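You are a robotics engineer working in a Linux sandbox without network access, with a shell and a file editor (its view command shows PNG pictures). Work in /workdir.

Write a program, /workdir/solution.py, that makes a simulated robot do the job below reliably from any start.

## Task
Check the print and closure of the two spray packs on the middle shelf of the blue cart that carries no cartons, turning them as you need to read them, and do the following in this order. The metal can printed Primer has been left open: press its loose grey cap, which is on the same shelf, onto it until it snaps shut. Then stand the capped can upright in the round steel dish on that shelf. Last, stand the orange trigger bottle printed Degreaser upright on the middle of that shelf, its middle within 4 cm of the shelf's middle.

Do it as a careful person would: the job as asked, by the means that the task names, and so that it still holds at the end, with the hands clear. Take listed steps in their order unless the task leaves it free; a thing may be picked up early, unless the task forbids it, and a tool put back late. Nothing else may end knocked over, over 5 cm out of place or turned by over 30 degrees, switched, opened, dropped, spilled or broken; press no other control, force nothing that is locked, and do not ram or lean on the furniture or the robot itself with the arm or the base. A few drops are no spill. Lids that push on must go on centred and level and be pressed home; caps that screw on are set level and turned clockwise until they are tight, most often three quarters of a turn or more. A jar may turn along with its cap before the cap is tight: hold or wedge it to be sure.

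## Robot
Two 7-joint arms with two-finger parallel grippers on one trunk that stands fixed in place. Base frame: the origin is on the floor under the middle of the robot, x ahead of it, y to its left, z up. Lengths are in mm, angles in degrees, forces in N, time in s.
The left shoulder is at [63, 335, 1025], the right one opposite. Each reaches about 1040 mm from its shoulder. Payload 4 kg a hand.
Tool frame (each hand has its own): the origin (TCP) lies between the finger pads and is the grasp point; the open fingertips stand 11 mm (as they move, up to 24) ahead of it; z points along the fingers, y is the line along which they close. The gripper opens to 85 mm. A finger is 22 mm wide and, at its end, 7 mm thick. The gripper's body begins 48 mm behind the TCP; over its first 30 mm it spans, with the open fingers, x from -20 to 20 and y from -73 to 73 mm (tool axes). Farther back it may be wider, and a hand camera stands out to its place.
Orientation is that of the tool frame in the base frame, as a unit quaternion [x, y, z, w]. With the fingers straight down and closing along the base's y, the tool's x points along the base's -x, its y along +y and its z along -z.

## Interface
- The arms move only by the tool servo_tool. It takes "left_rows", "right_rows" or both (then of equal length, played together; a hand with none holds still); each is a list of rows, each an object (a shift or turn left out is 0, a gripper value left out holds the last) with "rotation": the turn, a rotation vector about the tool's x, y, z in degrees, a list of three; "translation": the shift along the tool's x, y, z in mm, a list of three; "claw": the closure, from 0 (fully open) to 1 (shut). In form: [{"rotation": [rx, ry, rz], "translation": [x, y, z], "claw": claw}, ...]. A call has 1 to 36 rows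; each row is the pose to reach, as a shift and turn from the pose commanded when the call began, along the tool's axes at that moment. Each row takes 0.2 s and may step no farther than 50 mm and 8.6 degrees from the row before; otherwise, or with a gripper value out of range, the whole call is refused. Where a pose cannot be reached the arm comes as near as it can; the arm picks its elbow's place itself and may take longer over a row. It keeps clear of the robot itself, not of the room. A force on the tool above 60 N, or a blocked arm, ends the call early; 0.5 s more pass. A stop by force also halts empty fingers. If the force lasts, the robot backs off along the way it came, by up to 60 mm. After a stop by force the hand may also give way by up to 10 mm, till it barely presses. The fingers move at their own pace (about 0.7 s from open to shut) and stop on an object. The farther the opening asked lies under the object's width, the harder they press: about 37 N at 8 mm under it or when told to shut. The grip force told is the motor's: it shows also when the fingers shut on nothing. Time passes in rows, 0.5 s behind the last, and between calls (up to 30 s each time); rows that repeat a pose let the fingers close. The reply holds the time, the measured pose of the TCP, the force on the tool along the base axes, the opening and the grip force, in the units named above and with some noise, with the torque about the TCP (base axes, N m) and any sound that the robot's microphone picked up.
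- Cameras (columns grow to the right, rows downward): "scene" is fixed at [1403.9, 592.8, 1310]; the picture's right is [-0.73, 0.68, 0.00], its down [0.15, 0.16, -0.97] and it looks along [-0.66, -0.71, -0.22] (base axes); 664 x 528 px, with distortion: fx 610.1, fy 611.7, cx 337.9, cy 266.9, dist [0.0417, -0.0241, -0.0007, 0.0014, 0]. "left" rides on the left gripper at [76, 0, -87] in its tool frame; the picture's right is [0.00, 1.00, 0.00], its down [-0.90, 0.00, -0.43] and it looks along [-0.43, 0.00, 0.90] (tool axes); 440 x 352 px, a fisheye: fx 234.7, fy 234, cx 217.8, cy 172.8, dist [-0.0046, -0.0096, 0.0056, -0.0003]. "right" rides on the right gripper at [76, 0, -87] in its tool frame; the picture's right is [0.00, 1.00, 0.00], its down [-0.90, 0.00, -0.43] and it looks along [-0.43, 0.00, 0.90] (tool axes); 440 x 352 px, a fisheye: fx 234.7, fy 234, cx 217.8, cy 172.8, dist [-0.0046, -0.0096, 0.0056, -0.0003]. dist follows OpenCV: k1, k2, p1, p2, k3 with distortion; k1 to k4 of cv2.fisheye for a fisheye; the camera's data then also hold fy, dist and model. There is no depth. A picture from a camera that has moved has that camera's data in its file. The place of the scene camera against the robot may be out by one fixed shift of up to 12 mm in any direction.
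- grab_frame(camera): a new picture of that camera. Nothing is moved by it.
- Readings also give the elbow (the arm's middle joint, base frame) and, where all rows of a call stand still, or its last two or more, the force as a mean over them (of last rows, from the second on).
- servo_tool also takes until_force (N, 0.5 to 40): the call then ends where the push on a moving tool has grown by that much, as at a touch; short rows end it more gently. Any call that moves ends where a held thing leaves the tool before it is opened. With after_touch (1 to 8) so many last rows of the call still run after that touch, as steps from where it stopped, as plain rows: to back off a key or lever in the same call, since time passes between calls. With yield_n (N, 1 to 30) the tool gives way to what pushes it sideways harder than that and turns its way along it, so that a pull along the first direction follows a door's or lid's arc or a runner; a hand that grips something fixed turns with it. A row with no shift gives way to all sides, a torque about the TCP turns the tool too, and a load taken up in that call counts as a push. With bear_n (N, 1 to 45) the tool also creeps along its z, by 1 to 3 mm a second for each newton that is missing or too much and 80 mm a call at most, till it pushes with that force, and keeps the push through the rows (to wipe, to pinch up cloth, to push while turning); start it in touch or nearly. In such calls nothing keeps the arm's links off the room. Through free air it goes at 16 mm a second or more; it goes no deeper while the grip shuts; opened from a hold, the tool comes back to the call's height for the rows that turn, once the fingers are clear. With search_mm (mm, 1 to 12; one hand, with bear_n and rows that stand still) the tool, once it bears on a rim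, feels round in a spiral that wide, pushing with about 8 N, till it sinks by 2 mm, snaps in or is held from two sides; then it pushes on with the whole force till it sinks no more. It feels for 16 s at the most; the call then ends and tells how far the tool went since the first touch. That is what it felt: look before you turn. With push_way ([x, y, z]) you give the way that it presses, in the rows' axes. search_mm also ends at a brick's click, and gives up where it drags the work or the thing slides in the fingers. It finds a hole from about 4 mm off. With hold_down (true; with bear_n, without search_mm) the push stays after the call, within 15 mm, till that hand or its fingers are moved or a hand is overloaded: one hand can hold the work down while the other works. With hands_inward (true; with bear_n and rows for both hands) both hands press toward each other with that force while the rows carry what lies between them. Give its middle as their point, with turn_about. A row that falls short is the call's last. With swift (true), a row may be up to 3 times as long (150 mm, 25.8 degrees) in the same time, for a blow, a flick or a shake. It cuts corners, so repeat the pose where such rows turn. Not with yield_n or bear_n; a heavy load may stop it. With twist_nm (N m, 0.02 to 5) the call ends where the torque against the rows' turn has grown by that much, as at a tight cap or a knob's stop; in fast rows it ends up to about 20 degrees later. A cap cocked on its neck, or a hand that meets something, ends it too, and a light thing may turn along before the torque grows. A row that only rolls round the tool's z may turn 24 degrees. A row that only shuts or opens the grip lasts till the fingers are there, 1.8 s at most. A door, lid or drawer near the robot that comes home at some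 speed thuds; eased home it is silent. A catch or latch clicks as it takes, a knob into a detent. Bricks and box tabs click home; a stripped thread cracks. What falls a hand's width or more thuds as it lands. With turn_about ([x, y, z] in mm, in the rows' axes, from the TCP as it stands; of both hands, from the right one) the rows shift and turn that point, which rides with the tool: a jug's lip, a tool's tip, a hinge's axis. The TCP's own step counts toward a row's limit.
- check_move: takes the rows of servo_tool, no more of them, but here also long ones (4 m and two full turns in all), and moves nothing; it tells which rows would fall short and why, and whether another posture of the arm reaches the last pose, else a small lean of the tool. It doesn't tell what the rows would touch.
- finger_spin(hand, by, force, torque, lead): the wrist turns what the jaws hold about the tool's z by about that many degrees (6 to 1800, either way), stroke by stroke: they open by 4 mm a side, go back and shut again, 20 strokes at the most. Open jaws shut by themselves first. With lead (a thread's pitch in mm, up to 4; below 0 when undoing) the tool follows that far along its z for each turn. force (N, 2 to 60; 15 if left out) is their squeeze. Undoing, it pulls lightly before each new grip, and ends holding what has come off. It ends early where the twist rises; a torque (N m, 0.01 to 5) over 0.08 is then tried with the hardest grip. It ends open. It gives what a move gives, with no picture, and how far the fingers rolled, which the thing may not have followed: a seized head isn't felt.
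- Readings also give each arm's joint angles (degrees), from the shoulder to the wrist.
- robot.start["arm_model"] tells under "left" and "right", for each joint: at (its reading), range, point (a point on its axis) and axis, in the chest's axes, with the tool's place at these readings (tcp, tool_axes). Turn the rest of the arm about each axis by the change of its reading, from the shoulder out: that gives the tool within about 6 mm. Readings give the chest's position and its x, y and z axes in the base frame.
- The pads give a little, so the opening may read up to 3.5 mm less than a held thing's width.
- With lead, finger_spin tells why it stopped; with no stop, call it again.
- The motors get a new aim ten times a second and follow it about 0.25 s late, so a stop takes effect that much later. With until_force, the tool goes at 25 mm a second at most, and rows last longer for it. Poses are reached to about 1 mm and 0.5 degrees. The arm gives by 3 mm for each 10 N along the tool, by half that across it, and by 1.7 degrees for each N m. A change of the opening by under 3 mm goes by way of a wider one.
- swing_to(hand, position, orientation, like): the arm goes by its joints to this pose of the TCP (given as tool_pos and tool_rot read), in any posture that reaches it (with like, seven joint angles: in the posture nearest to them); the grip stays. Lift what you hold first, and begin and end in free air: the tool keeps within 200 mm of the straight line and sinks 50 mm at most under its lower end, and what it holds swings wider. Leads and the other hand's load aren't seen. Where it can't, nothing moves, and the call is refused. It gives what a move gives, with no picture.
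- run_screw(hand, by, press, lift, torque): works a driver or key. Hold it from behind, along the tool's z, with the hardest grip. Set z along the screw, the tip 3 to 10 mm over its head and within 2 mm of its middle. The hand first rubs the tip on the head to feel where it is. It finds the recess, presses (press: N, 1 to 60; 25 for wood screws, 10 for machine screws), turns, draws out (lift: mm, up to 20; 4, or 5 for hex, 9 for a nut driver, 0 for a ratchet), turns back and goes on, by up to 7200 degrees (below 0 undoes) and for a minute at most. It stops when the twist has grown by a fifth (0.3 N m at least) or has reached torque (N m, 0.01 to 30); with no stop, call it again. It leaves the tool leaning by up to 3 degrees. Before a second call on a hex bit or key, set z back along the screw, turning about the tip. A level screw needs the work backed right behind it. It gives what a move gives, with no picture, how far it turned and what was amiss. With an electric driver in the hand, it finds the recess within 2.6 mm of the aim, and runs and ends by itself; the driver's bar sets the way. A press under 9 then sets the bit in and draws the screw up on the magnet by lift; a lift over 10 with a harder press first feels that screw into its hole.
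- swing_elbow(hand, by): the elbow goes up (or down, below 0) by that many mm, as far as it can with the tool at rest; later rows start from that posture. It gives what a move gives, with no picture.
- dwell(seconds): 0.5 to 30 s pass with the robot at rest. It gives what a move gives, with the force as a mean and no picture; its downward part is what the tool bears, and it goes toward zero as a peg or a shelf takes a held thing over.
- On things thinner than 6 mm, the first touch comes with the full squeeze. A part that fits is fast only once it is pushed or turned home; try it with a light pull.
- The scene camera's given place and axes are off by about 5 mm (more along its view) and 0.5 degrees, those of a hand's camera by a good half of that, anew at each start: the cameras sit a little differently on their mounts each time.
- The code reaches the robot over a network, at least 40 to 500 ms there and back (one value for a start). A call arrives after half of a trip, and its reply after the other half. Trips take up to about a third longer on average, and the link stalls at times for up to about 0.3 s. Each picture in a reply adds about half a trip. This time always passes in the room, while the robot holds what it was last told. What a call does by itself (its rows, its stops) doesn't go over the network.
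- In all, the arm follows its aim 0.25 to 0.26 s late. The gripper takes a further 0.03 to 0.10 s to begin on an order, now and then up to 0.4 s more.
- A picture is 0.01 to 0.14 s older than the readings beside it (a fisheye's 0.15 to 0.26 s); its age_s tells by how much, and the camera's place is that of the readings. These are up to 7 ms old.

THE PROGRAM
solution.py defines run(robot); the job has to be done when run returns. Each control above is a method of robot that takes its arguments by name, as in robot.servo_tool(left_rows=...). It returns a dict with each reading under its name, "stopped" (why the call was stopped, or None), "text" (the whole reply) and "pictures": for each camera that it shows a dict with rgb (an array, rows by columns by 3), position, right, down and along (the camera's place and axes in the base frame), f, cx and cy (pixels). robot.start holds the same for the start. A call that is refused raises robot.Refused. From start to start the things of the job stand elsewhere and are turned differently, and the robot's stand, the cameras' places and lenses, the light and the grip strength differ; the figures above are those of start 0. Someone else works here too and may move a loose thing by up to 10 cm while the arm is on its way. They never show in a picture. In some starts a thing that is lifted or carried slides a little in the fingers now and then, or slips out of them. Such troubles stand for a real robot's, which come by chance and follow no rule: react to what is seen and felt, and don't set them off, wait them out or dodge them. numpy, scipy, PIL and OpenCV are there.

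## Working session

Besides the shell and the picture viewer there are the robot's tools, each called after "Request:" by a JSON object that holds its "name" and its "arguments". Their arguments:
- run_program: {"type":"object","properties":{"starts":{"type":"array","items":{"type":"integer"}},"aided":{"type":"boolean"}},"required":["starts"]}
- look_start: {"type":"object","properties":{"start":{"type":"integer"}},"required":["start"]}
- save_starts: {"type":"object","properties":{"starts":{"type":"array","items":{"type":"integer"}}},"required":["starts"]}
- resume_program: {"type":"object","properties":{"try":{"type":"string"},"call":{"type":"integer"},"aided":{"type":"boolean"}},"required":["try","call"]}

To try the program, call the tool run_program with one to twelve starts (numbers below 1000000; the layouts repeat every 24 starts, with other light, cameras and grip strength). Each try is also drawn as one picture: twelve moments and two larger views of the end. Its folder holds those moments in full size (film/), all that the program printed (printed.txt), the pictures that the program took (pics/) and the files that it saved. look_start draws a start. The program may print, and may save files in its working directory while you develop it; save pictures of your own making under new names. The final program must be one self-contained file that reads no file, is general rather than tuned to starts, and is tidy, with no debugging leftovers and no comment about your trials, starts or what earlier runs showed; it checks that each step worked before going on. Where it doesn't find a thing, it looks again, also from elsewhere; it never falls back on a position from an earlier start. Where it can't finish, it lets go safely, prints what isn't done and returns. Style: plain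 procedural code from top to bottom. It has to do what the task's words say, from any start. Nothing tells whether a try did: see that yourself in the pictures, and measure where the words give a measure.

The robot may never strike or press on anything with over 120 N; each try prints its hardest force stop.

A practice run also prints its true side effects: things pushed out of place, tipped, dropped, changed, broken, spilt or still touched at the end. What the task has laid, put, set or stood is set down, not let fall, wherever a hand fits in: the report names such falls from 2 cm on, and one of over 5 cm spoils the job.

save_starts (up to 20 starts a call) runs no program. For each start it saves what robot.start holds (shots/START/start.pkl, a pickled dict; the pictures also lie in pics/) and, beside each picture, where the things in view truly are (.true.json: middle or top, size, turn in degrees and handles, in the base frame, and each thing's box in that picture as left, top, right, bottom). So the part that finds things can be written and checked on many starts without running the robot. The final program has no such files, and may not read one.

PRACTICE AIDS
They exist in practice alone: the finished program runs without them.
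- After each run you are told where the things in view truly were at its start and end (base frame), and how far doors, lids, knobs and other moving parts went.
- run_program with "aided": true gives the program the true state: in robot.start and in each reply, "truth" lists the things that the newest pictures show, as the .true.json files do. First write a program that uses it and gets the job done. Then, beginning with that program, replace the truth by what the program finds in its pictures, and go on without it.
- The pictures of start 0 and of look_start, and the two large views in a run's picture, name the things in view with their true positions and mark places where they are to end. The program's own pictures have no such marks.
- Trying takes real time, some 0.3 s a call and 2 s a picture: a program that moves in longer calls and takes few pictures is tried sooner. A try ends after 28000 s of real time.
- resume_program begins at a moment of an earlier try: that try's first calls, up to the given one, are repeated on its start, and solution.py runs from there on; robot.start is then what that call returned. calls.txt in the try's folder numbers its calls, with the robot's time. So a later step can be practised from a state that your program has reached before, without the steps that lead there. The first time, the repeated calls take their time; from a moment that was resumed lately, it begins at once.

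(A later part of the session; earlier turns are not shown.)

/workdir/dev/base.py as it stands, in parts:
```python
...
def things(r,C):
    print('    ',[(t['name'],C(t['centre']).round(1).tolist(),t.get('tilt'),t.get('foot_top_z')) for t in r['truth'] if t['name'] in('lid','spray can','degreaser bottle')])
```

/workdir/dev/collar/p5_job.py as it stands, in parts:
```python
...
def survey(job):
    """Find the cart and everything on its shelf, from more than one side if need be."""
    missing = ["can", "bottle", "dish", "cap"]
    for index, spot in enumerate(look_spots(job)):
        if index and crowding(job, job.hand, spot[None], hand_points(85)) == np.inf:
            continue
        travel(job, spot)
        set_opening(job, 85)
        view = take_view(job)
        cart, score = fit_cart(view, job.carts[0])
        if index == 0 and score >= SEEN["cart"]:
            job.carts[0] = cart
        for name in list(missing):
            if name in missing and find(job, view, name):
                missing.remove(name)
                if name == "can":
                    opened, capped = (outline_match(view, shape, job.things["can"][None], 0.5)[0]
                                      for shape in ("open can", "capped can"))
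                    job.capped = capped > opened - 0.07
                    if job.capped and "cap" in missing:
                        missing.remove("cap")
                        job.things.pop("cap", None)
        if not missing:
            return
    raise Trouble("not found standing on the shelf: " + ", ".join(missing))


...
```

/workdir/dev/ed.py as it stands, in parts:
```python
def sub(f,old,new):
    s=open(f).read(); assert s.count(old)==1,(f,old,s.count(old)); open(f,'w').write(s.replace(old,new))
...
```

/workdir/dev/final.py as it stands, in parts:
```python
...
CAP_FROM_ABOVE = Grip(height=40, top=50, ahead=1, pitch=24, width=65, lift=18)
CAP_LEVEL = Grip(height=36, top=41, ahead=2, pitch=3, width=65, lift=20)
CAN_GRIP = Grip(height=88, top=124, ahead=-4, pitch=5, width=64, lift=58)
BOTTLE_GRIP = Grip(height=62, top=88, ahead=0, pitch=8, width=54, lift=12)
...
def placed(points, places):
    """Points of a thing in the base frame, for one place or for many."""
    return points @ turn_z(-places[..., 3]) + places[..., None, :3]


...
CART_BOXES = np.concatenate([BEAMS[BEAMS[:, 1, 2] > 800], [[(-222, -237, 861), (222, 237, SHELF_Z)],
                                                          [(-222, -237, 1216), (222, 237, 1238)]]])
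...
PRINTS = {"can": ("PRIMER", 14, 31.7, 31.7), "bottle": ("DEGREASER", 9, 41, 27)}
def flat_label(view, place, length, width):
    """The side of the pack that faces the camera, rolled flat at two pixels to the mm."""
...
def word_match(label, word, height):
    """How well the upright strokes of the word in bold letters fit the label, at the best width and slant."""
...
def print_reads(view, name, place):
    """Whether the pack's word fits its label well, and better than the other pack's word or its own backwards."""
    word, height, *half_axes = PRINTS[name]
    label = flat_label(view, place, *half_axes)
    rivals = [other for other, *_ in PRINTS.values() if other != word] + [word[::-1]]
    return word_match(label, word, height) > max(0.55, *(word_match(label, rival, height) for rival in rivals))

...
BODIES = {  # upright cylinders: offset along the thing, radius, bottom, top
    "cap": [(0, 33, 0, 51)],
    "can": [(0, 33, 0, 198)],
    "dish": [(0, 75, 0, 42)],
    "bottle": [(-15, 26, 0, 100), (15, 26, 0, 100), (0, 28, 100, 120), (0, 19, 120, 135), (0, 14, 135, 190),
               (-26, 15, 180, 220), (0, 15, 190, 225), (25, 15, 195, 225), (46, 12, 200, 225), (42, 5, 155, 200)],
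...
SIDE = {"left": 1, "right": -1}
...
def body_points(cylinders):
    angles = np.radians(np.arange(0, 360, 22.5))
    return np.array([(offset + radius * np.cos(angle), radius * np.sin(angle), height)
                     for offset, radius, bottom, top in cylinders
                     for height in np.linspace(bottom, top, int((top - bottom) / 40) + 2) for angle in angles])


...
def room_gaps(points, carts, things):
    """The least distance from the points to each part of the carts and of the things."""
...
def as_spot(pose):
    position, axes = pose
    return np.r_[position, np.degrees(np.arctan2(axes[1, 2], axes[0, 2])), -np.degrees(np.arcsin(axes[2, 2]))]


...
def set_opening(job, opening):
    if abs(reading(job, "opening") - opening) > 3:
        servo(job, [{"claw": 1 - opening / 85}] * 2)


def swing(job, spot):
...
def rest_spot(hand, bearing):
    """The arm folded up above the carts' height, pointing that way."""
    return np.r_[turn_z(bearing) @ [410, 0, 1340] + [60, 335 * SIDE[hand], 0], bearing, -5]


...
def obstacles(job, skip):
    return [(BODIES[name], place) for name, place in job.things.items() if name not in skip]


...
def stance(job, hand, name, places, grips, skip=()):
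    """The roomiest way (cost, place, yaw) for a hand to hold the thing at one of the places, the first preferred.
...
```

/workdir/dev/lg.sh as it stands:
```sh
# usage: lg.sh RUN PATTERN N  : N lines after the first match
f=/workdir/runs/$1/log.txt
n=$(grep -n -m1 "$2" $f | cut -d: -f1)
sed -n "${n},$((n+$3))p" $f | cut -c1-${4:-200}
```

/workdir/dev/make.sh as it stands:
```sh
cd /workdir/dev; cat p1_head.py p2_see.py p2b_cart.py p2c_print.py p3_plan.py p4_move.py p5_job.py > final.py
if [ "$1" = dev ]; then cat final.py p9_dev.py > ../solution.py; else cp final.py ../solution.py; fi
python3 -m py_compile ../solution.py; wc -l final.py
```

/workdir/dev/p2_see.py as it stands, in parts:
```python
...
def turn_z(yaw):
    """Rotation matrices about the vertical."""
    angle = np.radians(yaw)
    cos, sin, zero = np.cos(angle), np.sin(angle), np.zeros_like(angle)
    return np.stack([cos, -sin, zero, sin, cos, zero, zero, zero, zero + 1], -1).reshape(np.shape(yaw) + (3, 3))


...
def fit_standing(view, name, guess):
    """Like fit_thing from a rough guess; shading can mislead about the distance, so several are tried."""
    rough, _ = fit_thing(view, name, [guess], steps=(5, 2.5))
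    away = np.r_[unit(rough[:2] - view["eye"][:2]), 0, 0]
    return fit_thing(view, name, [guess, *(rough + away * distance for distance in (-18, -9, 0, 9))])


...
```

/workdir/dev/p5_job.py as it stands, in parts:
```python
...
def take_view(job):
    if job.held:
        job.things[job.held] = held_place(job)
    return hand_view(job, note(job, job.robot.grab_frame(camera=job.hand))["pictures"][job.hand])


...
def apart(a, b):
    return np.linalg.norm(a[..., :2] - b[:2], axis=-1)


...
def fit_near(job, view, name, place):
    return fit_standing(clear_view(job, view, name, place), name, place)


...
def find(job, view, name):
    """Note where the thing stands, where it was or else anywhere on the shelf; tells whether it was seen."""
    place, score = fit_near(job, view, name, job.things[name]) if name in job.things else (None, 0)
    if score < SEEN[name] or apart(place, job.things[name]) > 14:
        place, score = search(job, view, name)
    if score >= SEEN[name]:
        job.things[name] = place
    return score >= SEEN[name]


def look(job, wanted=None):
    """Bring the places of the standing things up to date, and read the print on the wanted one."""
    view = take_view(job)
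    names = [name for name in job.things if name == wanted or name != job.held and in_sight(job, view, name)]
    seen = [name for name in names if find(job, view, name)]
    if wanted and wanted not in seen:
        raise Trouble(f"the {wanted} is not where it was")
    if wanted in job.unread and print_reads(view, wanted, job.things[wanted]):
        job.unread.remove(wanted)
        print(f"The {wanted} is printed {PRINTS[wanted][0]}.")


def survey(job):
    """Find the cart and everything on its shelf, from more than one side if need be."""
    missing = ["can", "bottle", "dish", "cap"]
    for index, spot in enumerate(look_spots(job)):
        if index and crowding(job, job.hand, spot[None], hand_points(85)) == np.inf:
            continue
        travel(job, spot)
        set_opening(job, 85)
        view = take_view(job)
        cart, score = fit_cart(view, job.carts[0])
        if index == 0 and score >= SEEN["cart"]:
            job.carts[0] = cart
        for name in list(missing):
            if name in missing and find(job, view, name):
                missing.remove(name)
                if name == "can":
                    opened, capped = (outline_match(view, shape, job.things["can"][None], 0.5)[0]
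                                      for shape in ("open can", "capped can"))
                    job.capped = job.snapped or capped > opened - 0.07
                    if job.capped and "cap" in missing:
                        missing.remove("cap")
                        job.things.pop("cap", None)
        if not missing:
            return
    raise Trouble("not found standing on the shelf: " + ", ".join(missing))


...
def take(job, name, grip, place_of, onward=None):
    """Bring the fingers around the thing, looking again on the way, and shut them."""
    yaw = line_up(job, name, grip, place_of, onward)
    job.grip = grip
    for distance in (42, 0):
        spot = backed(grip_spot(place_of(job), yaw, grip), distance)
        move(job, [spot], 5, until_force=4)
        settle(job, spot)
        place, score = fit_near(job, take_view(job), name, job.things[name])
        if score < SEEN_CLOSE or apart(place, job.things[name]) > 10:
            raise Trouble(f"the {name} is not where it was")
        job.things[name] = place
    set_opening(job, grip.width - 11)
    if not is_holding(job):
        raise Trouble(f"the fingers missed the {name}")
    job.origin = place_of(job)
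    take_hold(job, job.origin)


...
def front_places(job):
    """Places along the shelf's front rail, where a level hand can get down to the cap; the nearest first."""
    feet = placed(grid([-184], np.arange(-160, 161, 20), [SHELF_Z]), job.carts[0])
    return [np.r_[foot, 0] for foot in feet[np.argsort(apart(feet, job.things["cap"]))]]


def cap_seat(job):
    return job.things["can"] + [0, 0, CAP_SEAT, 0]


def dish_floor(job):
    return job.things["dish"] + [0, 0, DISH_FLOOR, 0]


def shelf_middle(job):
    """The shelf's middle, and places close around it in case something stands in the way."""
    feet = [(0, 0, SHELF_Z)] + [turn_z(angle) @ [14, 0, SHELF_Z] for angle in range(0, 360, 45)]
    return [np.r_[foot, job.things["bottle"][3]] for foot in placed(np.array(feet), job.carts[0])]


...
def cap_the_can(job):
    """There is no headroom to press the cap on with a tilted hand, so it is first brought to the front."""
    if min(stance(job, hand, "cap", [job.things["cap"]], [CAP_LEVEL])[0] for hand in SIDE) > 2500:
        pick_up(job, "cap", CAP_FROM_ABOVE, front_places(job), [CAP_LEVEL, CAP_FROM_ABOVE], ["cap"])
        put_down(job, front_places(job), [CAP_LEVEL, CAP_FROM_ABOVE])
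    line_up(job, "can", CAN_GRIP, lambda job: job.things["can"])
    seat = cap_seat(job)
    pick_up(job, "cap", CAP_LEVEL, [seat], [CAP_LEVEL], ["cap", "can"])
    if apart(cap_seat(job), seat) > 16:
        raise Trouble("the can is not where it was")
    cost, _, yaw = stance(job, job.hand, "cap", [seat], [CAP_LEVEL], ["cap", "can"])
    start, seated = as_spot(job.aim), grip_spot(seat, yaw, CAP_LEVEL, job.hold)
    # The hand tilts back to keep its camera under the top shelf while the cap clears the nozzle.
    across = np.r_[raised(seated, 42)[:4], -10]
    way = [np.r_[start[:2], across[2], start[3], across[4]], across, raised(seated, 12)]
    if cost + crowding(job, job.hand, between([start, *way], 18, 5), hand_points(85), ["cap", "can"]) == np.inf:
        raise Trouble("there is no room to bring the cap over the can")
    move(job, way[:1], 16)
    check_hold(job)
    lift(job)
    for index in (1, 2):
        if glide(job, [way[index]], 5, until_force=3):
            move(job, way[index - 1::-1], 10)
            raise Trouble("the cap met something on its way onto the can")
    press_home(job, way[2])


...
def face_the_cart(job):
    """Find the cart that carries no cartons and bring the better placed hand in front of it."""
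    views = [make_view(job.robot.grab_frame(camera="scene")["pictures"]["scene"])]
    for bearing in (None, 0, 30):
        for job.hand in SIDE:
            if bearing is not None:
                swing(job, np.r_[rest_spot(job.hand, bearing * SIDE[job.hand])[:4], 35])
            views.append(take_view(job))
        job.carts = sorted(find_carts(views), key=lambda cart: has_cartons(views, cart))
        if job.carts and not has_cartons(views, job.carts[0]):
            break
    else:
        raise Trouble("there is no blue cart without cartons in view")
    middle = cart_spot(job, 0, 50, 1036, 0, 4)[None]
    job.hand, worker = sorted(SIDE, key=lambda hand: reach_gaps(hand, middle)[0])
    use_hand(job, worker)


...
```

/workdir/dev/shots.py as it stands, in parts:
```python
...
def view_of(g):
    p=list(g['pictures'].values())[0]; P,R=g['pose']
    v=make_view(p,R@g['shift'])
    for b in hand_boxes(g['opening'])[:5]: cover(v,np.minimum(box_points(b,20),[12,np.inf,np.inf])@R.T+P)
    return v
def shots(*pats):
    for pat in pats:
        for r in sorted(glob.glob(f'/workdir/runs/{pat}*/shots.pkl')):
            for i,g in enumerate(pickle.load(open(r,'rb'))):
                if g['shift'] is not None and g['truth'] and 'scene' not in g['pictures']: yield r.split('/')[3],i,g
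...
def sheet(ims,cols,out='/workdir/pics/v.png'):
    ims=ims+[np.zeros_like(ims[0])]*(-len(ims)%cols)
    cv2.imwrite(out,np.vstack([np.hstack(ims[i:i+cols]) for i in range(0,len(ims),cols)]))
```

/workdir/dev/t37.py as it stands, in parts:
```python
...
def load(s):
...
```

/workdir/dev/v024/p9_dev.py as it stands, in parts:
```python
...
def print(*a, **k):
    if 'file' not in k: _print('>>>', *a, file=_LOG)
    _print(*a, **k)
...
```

```bash
cd /workdir; ls runs/029_start300; python3 - <<'EOF'
import numpy as np
b={300:(940,-177,935,-185),301:(843,-142,835,-158),302:(964,-72,959,-92),303:(946,106,935,84),304:(929,30,925,8),305:(943,129,935,108),306:(784,64,784,58),307:(939,-107,935,-124),308:(876,-28,858,-42),309:(943,122,935,101),310:(937,-100,935,-121),311:(928,-25,923,-42)}
print({k:round(float(np.hypot(v[0]-v[2],v[1]-v[3])),1) for k,v in b.items()})
EOF
cd dev; sh lg.sh 029_start305 "Next: press" 62 170 | tail -45
```

```text
calls.txt
film
film.png
log.txt
pics
printed.txt
shots.pkl
solution.py
{300: 9.4, 301: 17.9, 302: 20.6, 303: 24.6, 304: 22.4, 305: 22.5, 306: 6.0, 307: 17.5, 308: 22.8, 309: 22.5, 310: 21.1, 311: 17.7}
17 t50 l take/set_opening [-155.8  116.   924.6   -6.4   24.3] F [ 0.1  0.  -0.6] o 64.9 41.4 q [-26  55 -43 101  -5 -30  41]  
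      hold [  2.   -0.  -39.6  16. ] 
18 t51 l pick_up/lift [-155.8  116.7  942.    -6.2   24.3] F [ 0.1 -0.1  0.1] o 64.9 41.8 q [-27  53 -44 101  -7 -28  42]  
   pic 7 call 19
      inhand 0.57
      hold [  2.   0. -39.  16.] 
      stance left cap 261 [-184.  120.  885.    0.] yaw 0 0.5s
20 t54 l put_down/carry [-185.5  121.5  942.     0.    24. ] F [0.4 0.4 0.4] o 64.9 42.4 q [-24  50 -41 108 -14 -38  40]  
   pic 8 call 21
      inhand 0.63
      hold [  2.   -0.  -38.7  16. ] 
22 t57 l cap_the_can/put_down [-186.   120.4  924.3    0.1   24. ] F [-0.6 -0.4  0.8] o 64.9 41.6 q [-24  52 -41 108 -12 -40  40] stopped in row 11 (left hand): the force
   pic 9 call 23
      inhand 0.58
      hold [  2.   -0.  -38.4  16. ] 
24 t59 l let_go/set_opening [-185.6  121.2  924.2   -0.1   24. ] F [-0.1 -1.1  0.2] o 85.0 0.0 q [-24  52 -41 108 -12 -40  40]  
25 t62 l put_down/let_go [-263.4  120.7  958.1   -0.1   24. ] F [-0.7 -0.6  0.4] o 85.0 0.0 q [-30  44 -45 122 -12 -44  37]  
      stance left can 139 [-148.1   -1.8  885.     0. ] yaw 0 0.2s
      stance right can 149 [-148.1   -1.8  885.     0. ] yaw 18 0.2s
26 t65 l line_up/travel [-227.6   -1.3  979.6   -0.1    5.2] F [0.3 0.3 0.4] o 85.0 0.2 q [ -9  57 -43 121 -10 -80  36]  
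   pic 10 call 27
      fit can [-144.2   -2.4  885.     0. ] 0.64 
      fit bottle [ 13.9 144.3 885.   89.4] 0.59 
      fit dish [ -98.4 -131.   885.     0. ] 0.61 
>>> The can is printed PRIMER.
      stance left cap 389 [-184.   120.4  885.     6.5] yaw 0 0.2s
      stance right cap inf [-184.   120.4  885.     6.5] yaw -48 0.2s
      stance left cap 0 [-144.2   -2.4 1032.     0. ] yaw 0 0.1s
      stance right cap 11 [-144.2   -2.4 1032.     0. ] yaw 18 0.1s
28 t69 l line_up/travel [-270.3  119.6  925.1   -0.1    3.1] F [ 0.1 -0.4  0.1] o 85.0 0.0 q [-24  65 -34 128  14 -86  31]  
   pic 11 call 29
      fit can [-147.9   -2.2  885.     0. ] 0.62 
      fit bottle [ 12.8 143.5 885.  109.2] 0.57 
      fit cap [-182.7  121.4  885.     6.5] 0.64 
30 t73 l pick_up/take [-225.6  120.3  924.    -0.1    3.2] F [-0.1 -0.3  0.5] o 85.0 0.1 q [-23  64 -34 120  12 -79  29]  
31 t74 l take/settle [-226.5  121.6  923.     0.1    3.2] F [-0.4  1.1  0. ] o 85.0 0.2 q [-23  65 -34 120  13 -79  29]  
   pic 12 call 32
      fit cap [-184.2  120.8  885.     6.5] 0.58 
33 t77 l pick_up/take [-187.4  121.2  921.    -0.1    3.2] F [ 1.2  0.7 -0.3] o 85.0 0.0 q [-21  65 -34 112  12 -73  28]  
34 t78 l take/settle [-185.6  120.3  920.8    0.1    2.7] F [0.3 0.1 0.2] o 85.0 0.1 q [-21  66 -34 112  12 -74  28]  
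   pic 13 call 35
      fit cap [-184.   120.9  885.     6.5] 0.66 
36 t80 l take/set_opening [-185.7  120.6  920.3    0.1    2.7] F [0.1 0.5 0.2] o 65.0 43.2 q [-21  66 -34 112  12 -74  28]  
      hold [  1.7   0.  -35.3  16. ] 
37 t81 l pick_up/lift [-185.7  120.2  940.1    0.     2.7] F [-0.9  0.7 -0.1] o 65.0 43.0 q [-22  63 -35 113  11 -72  29]  
```

View /workdir/runs/029_start305/film.png

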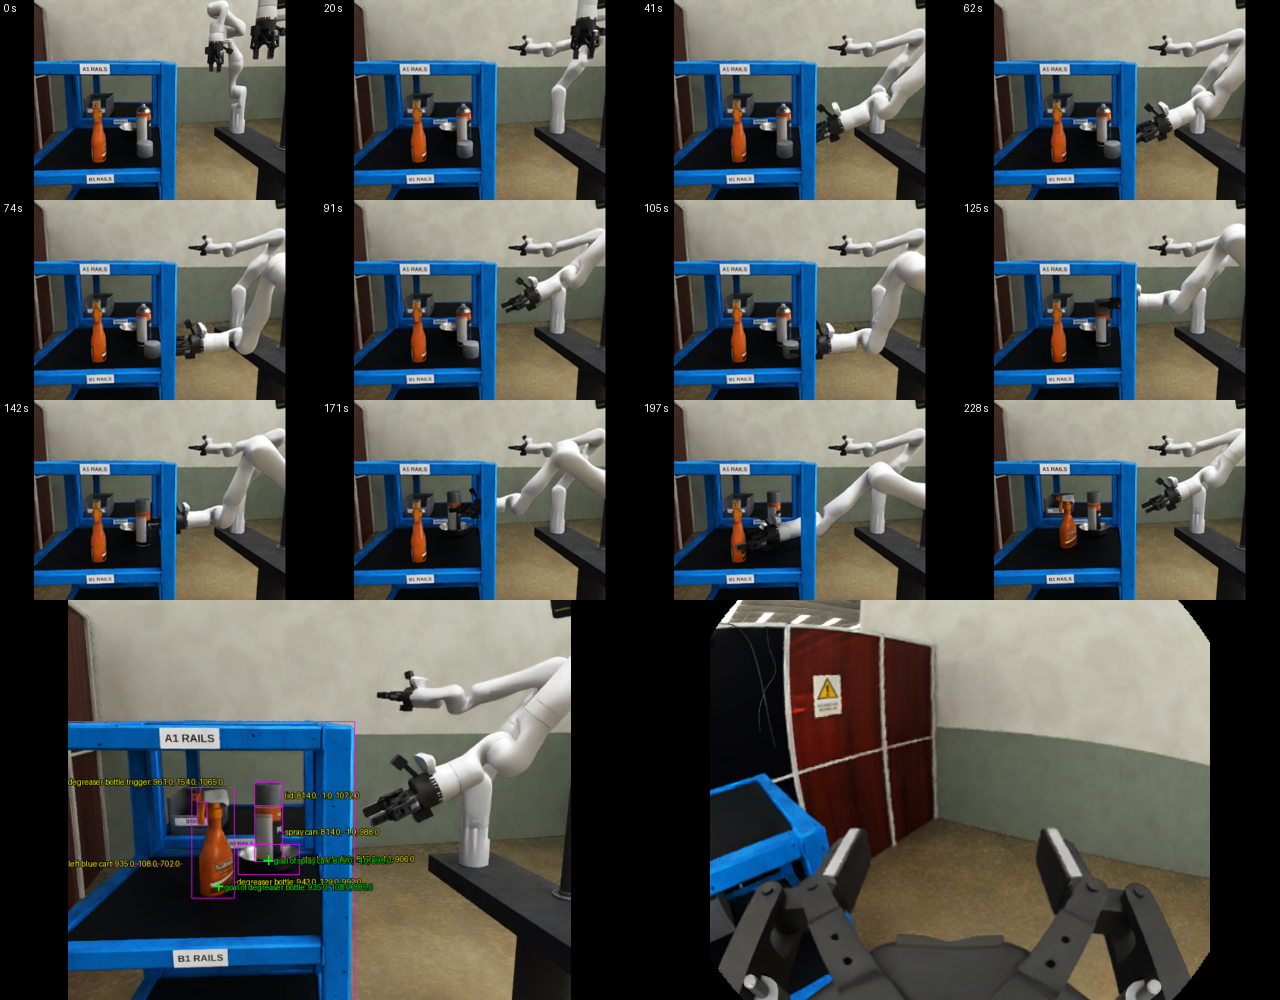

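```bash
cd /workdir/dev; f=../runs/029_start305/log.txt; n=$(grep -n -m1 "Trouble" $f | cut -d: -f1); sed -n "$((n-6)),$((n+14))p" $f | cut -c1-190; echo ----; sh lg.sh 029_start300 "Next: stand the bottle" 24 150
cat > t41.py <<'EOF'
from shots import *
ims=[]
for r in sorted(glob.glob('/workdir/runs/029*/shots.pkl')):
    G=pickle.load(open(r,'rb')); out=[]
    for i,g in enumerate(G):
        if g['by']!='look' or g['held']: continue
        s=as_spot(g['pose']); th=g['things']; v=view_of(g)
        n=min((n for n in th if n!='dish'),key=lambda n:apart(th[n],s+np.r_[turn_z(s[3])[:,0]*85,0,0]))
        if n=='cap': continue
        p,_=fit_standing(v,n,th[n]); w,h,*ax=PRINTS[n]; lab=flat_label(v,p,*ax)
        sc=[word_match(lab,x,h) for x in (w,w[::-1],[o for o,*_ in PRINTS.values() if o!=w][0])]
        out.append('%s%d %s'%(n[0],i,' '.join('%.2f'%x for x in sc)))
        if n=='bottle': ims.append(cv2.resize(cv2.cvtColor(cv2.normalize(lab,None,0,255,cv2.NORM_MINMAX).astype(np.uint8),cv2.COLOR_GRAY2BGR),(400,312)))
    print(r[18:26],' | '.join(out))
sheet(ims,4)
EOF
python3 t41.py
```

```text
37 t81 l pick_up/lift [-185.7  120.2  940.1    0.     2.7] F [-0.9  0.7 -0.1] o 65.0 43.0 q [-22  63 -35 113  11 -72  29]  
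   pic 14 call 38
      inhand 0.44
      hold [  1.7   0.  -35.6  16. ] 
      stance left cap 0 [-144.2   -2.4 1032.     0. ] yaw 0 0.1s
39 t84 l <module>/cap_the_can [-185.4  120.9 1049.9    0.1   -5.8] F [ 0.1 -0.6  1.2] o 54.3 0.2 q [-24  55 -39 113  11 -72  27] stopped in row 9 (left hand): the held thing left the tool; t
>>> Trouble: a move ended early: stopped in row 9 (left hand): the held thing left the tool; the commanded pose is now the measured one
40 t85 l let_go/set_opening [-185.4  119.9 1048.3    0.1   -5.7] F [ 0.2  0.1 -0.9] o 84.8 0.1 q [-23  55 -39 113  10 -72  27]  
41 t88 l recover/let_go [-269.8  119.8 1040.5   -0.1   -5.6] F [-0.1 -0.1  0.5] o 84.8 0.2 q [-27  54 -38 129  12 -85  28]  
42 t91 l survey/travel [-328.9   -0.6 1045.5   -0.2   25. ] F [-0.8 -0.1 -0.5] o 84.8 0.2 q [-14  22 -46 128 -41 -40  40]  
   pic 15 call 43
      cart [934.4 110.6   0.   -9.7] 0.62
      fit can [-148.2   -0.3  885.     0. ] 0.59 
      fit bottle [ 10.9 144.1 885.   84.9] 0.55 
      fit dish [ -98.8 -129.2  885.     0. ] 0.68 
      fit cap [-178.1  125.2  885.     6.4] 0.69 
>>> Next: press the cap onto the can
      stance left cap 752 [-178.1  125.2  885.     6.4] yaw 0 0.1s
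      stance right cap inf [-178.1  125.2  885.     6.4] yaw -48 0.1s
      stance left can 139 [-148.2   -0.3  885.     0. ] yaw 0 0.1s
      stance right can 149 [-148.2   -0.3  885.     0. ] yaw 18 0.2s
----
>>> Next: stand the bottle on the middle of the shelf
      stance left bottle 1403 [ 18.4 146.6 885.   88.8] yaw 0 0.1s
      stance right bottle 1084 [ 18.4 146.6 885.   88.8] yaw 36 0.1s
      stance left bottle 610 [ -9.9   9.9 885.   88.8] yaw -24 1.1s
      stance right bottle 288 [  0.    0.  885.   88.8] yaw 0 1.1s
75 t148 r line_up/travel [-49.   98.6 958.8  35.8   8.4] F [-0.8 -0.1 -0.9] o 85.6 0.0 q [ -8  68 -40  76  16 -32  25]  
   pic 28 call 76
      fit bottle [ 13.  145.2 885.   80.7] 0.46 
77 t151 r pick_up/take [-20.2 121.7 952.7  35.9   8.2] F [ 0.  -0.1 -0.1] o 85.6 0.2 q [ -5  72 -40  66  18 -27  24]  
   pic 29 call 78
      fit bottle [ 13.6 144.8 885.   92.1] 0.43 
79 t154 r pick_up/take [ 13.8 145.2 947.3  35.9   8.2] F [-0.2  1.  -0.2] o 85.6 0.0 q [ -1  77 -42  53  21 -20  22]  
   pic 30 call 80
      fit bottle [ 12.  143.3 885.   91.2] 0.35 
81 t157 r take/set_opening [ 13.8 144.9 947.8  35.9   8.2] F [-1.2 -0.6 -0.4] o 77.1 41.0 q [ -1  76 -42  53  21 -20  22]  
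      hold [ -2.4  -0.  -62.8  64.5] 
82 t159 r pick_up/lift [ 14.1 144.1 957.4  36.    8.7] F [-0.8 -0.4 -4.8] o 77.1 41.0 q [ -1  75 -41  53  20 -18  22]  
   pic 31 call 83
      inhand 0.33
      hold [ -0.9   0.  -61.3  60. ] 
   pic 32 call 84
      stance right bottle 288 [  0.    0.  885.   86.8] yaw 0 1.1s
85 t165 r put_down/carry [ 10.9 109.  960.6  27.2   8.2] F [ 0.6  0.5 -4.9] o 77.1 40.7 q [  2  70 -30  62   1 -29  27]  
   pic 33 call 86
      inhand 0.36
start300 c10 0.65 0.41 0.50 | c17 0.66 0.42 0.49 | b28 0.59 0.62 0.53
start301 c10 0.70 0.43 0.51 | c17 0.64 0.42 0.49 | b28 0.68 0.61 0.56
start302 c10 0.69 0.48 0.54 | c17 0.65 0.46 0.56 | b29 0.75 0.61 0.50
start303 c10 0.66 0.40 0.50 | c17 0.67 0.44 0.49 | b28 0.69 0.60 0.56
start304 c10 0.65 0.41 0.47 | c17 0.64 0.45 0.50 | b28 0.72 0.62 0.51
start305 c10 0.67 0.41 0.50 | c16 0.70 0.41 0.52 | c23 0.66 0.44 0.52 | b36 0.73 0.60 0.57
start306 c10 0.72 0.43 0.51 | c17 0.69 0.42 0.51 | c24 0.66 0.42 0.52 | b36 0.71 0.60 0.56
start307 c10 0.70 0.43 0.53 | c17 0.65 0.43 0.53 | b28 0.70 0.59 0.57
start308 c10 0.67 0.43 0.48 | c17 0.68 0.44 0.49 | b28 0.70 0.61 0.55
start309 c10 0.69 0.45 0.53 | c17 0.66 0.43 0.52 | b28 0.73 0.61 0.56
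start310 c10 0.66 0.42 0.51 | c17 0.62 0.43 0.52 | b28 0.61 0.56 0.57
start311 c10 0.65 0.42 0.50 | c17 0.63 0.42 0.51 | b28 0.68 0.61 0.53
```

View /workdir/pics/v.png

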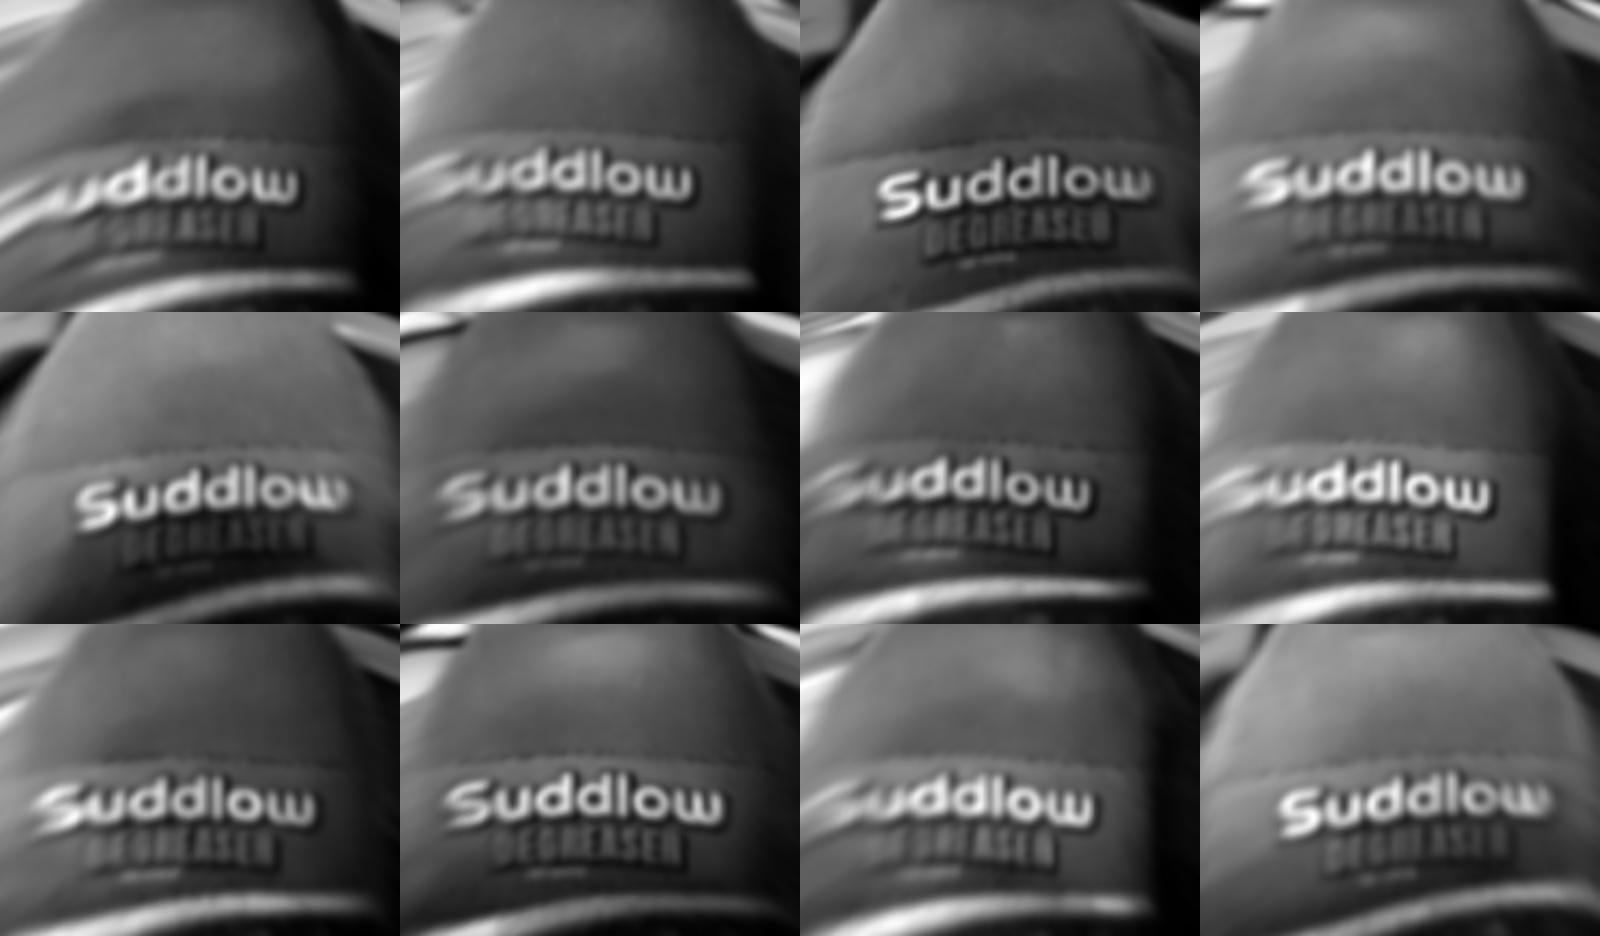

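```bash
cd /workdir/dev; cat > t42.py <<'EOF'
from shots import *
from multiprocessing import Pool
def one(r):
    cv2.setNumThreads(1); G=pickle.load(open(r,'rb')); out=[]
    for i,g in enumerate(G):
        if g['by'] not in('look','take') or g['held'] or 'bottle' not in g['things']: continue
        s=as_spot(g['pose']); th=g['things']; v=view_of(g); n='bottle'
        if apart(th[n],s)>100 or s[2]>965 or s[2]<935 or abs(s[4]-8)>2: continue
        p,_=fit_standing(v,n,th[n]); w,h,*ax=PRINTS[n]; lab=flat_label(v,p,*ax)
        sc=[word_match(lab,x,h) for x in (w,w[::-1],'PRIMER')]
        out.append('%d: %.2f %+.2f'%(apart(th[n],s),sc[0],sc[0]-max(sc[1:])))
        yaw=s[3]+10
    return r[14:17]+r[23:26]+' yaw %3.0f '%yaw+' | '.join(out[:3]) if out else ''
if __name__=='__main__':
    print('\n'.join(sorted(Pool(2).map(one,[r for p in('023','024','029') for r in sorted(glob.glob(f'/workdir/runs/{p}*/shots.pkl'))]),key=lambda s:s[7:])))
EOF
OMP_NUM_THREADS=1 python3 t42.py
```

```text
029311 yaw   0 83: 0.68 +0.07 | 41: 0.69 +0.08 | 0: 0.53 -0.09
02365/ yaw   0 84: 0.71 +0.10 | 41: 0.70 +0.09 | 0: 0.57 -0.02
02471/ yaw   0 85: 0.73 +0.11 | 42: 0.73 +0.11 | 0: 0.54 -0.06
02483/ yaw   0 85: 0.73 +0.12 | 42: 0.70 +0.09 | 0: 0.57 -0.01
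029302 yaw   0 86: 0.75 +0.14 | 40: 0.70 +0.09 | 0: 0.58 -0.01
02371/ yaw   1 83: 0.73 +0.12 | 41: 0.72 +0.11 | 1: 0.55 -0.05
02478/ yaw   1 84: 0.72 +0.09 | 40: 0.74 +0.10 | 0: 0.55 -0.09
02486/ yaw   1 84: 0.72 +0.10 | 41: 0.72 +0.10 | 0: 0.55 -0.02
029304 yaw   1 85: 0.72 +0.10 | 41: 0.73 +0.10 | 0: 0.58 -0.04
02453/ yaw   1 85: 0.73 +0.11 | 40: 0.73 +0.09 | 0: 0.61 -0.02
02353/ yaw  -5 84: 0.72 +0.10 | 42: 0.71 +0.09 | 0: 0.61 -0.04
02325/ yaw  18 83: 0.69 +0.08 | 42: 0.72 +0.12 | 0: 0.62 +0.01
02473/ yaw  18 83: 0.75 +0.14 | 41: 0.67 +0.06 | 0: 0.53 -0.06
029303 yaw  18 85: 0.69 +0.09 | 41: 0.72 +0.11 | 1: 0.58 -0.02
029305 yaw  18 85: 0.73 +0.14 | 40: 0.71 +0.10 | 1: 0.57 -0.02
02348/ yaw  19 83: 0.69 +0.10 | 41: 0.70 +0.09 | 0: 0.56 -0.03
029309 yaw  19 84: 0.73 +0.13 | 41: 0.70 +0.08 | 0: 0.53 -0.01
029308 yaw  24 84: 0.70 +0.09 | 41: 0.71 +0.10 | 0: 0.54 -0.02
02476/ yaw  36 81: 0.67 +0.07 | 42: 0.62 +0.03 | 0: 0.54 -0.02
02360/ yaw  36 83: 0.67 +0.05 | 41: 0.61 -0.01 | 0: 0.53 +0.00
029310 yaw  36 84: 0.61 +0.04 | 42: 0.66 +0.06 | 0: 0.56 -0.01
02346/ yaw  36 84: 0.69 +0.09 | 41: 0.67 +0.04 | 0: 0.53 -0.03
029307 yaw  36 84: 0.70 +0.10 | 42: 0.64 +0.05 | 0: 0.53 -0.03
029300 yaw  37 82: 0.59 -0.03 | 40: 0.68 +0.09 | 0: 0.54 -0.03
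02442/ yaw  37 82: 0.64 +0.06 | 41: 0.69 +0.11 | 0: 0.55 -0.04
02485/ yaw  37 83: 0.68 +0.06 | 41: 0.63 +0.04 | 0: 0.54 +0.00
02482/ yaw  37 83: 0.69 +0.05 | 41: 0.60 +0.02 | 0: 0.52 -0.03
02355/ yaw  37 84: 0.65 +0.06 | 40: 0.68 +0.07 | 0: 0.57 +0.02
02380/ yaw  37 84: 0.66 +0.04 | 41: 0.60 +0.02 | 0: 0.53 -0.04
02481/ yaw  37 84: 0.67 +0.09 | 41: 0.65 +0.06 | 0: 0.55 -0.02
029301 yaw  37 84: 0.68 +0.06 | 41: 0.67 +0.07 | 0: 0.56 -0.01
02375/ yaw  37 84: 0.70 +0.10 | 41: 0.64 +0.06 | 0: 0.47 -0.04
02479/ yaw  37 85: 0.64 +0.05 | 42: 0.63 +0.03 | 1: 0.56 -0.02
02350/ yaw  37 85: 0.67 +0.08 | 41: 0.64 +0.05 | 0: 0.56 +0.02
029306 yaw  37 87: 0.71 +0.11 | 41: 0.70 +0.09 | 0: 0.57 +0.01
```

```bash
cd /workdir/dev; python3 - <<'EOF'
from ed import *
sub('p5_job.py','''def look(job, wanted=None):''','''def read_print(job, view, name):
    if name in job.unread and print_reads(view, name, job.things[name]):
        job.unread.remove(name)
        print(f"The {name} is printed {PRINTS[name][0]}.")


def look(job, wanted=None):''')
sub('p5_job.py','''    if wanted in job.unread and print_reads(view, wanted, job.things[wanted]):
        job.unread.remove(wanted)
        print(f"The {wanted} is printed {PRINTS[wanted][0]}.")
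''','''    read_print(job, view, wanted)
''')
sub('p5_job.py','''        place, score = fit_near(job, take_view(job), name, job.things[name])
''','''        view = take_view(job)
        place, score = fit_near(job, view, name, job.things[name])
''')
sub('p5_job.py','''        job.things[name] = place
    set_opening(job, grip.width - 11)''','''        job.things[name] = place
        read_print(job, view, name)
    set_opening(job, grip.width - 11)''')
EOF
sh make.sh dev
cat > t43.py <<'EOF'
# planner feasibility when one thing is displaced
import sys,glob,json,collections,numpy as np
from final import *
from multiprocessing import Pool
np.set_printoptions(suppress=True,linewidth=200,precision=0)
def carts():
    out=[]
    for s in range(24):
        T=[t for f in glob.glob(f'/workdir/shots/{s}/pics/*.true.json') for t in (lambda j:j if isinstance(j,list) else j.get('things',[]))(json.load(open(f)))]
        c=[t for t in T if t['name']=='spray can'][0]['centre']; out.append(np.r_[np.array(c[:2])+[148,-25],0,-10.])
    return out
C=carts(); NOM={'can':(-150,-1,0),'dish':(-99,-131,0),'bottle':(8,146,90),'cap':(-158,116,0)}
def scenario(k):
    rng=np.random.default_rng(k); c=C[k%24]; n=list(NOM)[k//24%4]
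    th={m:np.r_[placed(np.array([[u,v,885.]]),c)[0],y] for m,(u,v,y) in NOM.items()}
    job=SimpleNamespace(carts=[c,np.r_[placed(np.array([[22,-660,0.]]),c)[0],-10]],things=th,failed=[])
    while True:
        a=rng.uniform(0,6.28); p=th[n]+rng.uniform(40,100)*np.array([np.cos(a),np.sin(a),0,0])
        if room_gaps(placed(body_points(BODIES[n]),p+[0,0,3,0]),job.carts,obstacles(job,[n]))[[i for i in range(len(CART_BOXES)-2)]+list(range(2*len(CART_BOXES),2*len(CART_BOXES)+sum(len(BODIES[m]) for m in th if m!=n)))].min()>10 and np.abs((p-c)[:3]@turn_z(-10.))[:2].max()<205: break
    th[n]=p; return job,n
def best(job,name,place,grip,*onward):
    return min((stance(job,h,name,[place],[grip])[0]+(stance(job,h,name,*onward)[0] if onward else 0),h) for h in SIDE)
def one(k):
    job,n=scenario(k); th=job.things; c=job.carts[0]; at=((th[n]-c)[:3]@turn_z(-10.))[:2]; r={}
    if best(job,'cap',th['cap'],CAP_LEVEL)[0]>2500:
        r['front'],h=best(job,'cap',th['cap'],CAP_FROM_ABOVE,front_places(job),[CAP_LEVEL,CAP_FROM_ABOVE],['cap'])
        th['cap']=stance(job,h,'cap',front_places(job),[CAP_LEVEL,CAP_FROM_ABOVE],['cap'])[1]
    r['seecan']=best(job,'can',th['can'],CAN_GRIP)[0]
    r['cap']=best(job,'cap',th['cap'],CAP_LEVEL,[cap_seat(job)],[CAP_LEVEL],['cap','can'])[0]; th.pop('cap')
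    r['can']=best(job,'can',th['can'],CAN_GRIP,[dish_floor(job)],[CAN_GRIP],['can'])[0]; th['can']=dish_floor(job)
    r['bottle']=best(job,'bottle',th['bottle'],BOTTLE_GRIP,shelf_middle(job),[BOTTLE_GRIP],['bottle'])[0]
    return k,n,at,c[:2],r
if __name__=='__main__':
    R=Pool(2).map(one,range(int(sys.argv[1]))); cnt=collections.Counter()
    for k,n,at,c,r in R:
        bad=[s for s,v in r.items() if v==np.inf]; cnt[n,bool(bad)]+=1
        if bad: print(k,n,at,'cart',c,bad)
    print(sorted(cnt.items()))
EOF
time OMP_NUM_THREADS=1 python3 t43.py 96
```

```text
1116 final.py
2 can [-141.   41.] cart [ 935. -114.] ['front']
19 can [-164.   40.] cart [ 935. -124.] ['front']
26 dish [-31. -84.] cart [ 935. -114.] ['bottle']
30 dish [-44. -79.] cart [935.  24.] ['bottle']
37 dish [-32. -84.] cart [ 835. -158.] ['bottle']
42 dish [-28. -63.] cart [784.  58.] ['bottle']
53 bottle [ 89. 166.] cart [970. -42.] ['bottle']
74 cap [-95.  82.] cart [ 935. -114.] ['front']
78 cap [-119.   78.] cart [935.  24.] ['front']
80 cap [-154.   75.] cart [ 835. -104.] ['front']
81 cap [-87.  88.] cart [825.   8.] ['front']
83 cap [-102.   83.] cart [935. -67.] ['front']
89 cap [-156.   75.] cart [935. 108.] ['front']
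91 cap [-99.  80.] cart [ 935. -124.] ['front']
[(('bottle', False), 23), (('bottle', True), 1), (('can', False), 22), (('can', True), 2), (('cap', False), 17), (('cap', True), 7), (('dish', False), 20), (('dish', True), 4)]
real	4m50.411s
user	9m28.249s
sys	0m0.106s
```

```bash
cd /workdir/dev; python3 - <<'EOF'
from ed import *
sub('p5_job.py','job.capped = job.snapped or capped > opened - 0.07','job.capped = capped > opened - 0.07')
sub('p5_job.py','''    """There is no headroom to press the cap on with a tilted hand, so it is first brought to the front."""
''','''    """There is no headroom to press the cap on with a tilted hand, so it is first brought to the front."""
    job.snapped = False
''')
sub('p5_job.py','''        for job.hand in SIDE:
            if bearing is not None:
                swing(job, np.r_[rest_spot(job.hand, bearing * SIDE[job.hand])[:4], 35])
''','''        for hand in SIDE:
            job.hand = hand
            if bearing is not None:
                swing(job, np.r_[rest_spot(hand, bearing * SIDE[hand])[:4], 35])
''')
EOF
sh make.sh; awk 'length>120{print FILENAME": "FNR": "length}' final.py
python3 - <<'EOF'
import ast,re
src=open('/workdir/solution.py').read(); t=ast.parse(src)
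names=[n.name for n in t.body if isinstance(n,(ast.FunctionDef,ast.ClassDef))]+[x.id for n in t.body if isinstance(n,ast.Assign) for g in n.targets for x in ast.walk(g) if isinstance(x,ast.Name)]
print('used once:',[n for n in names if len(re.findall(r'\b'+n+r'\b',src))<2]); print(re.findall(r'open\(|pickle|truth|start\d|TEMP|global ',src))
EOF
mkdir -p v030; cp p[1-5]*.py v030/; md5sum ../solution.py
```

```text
1118 final.py
used once: []
[]
85c86de6fe877353e4bee80b25d1c6a3  ../solution.py
```

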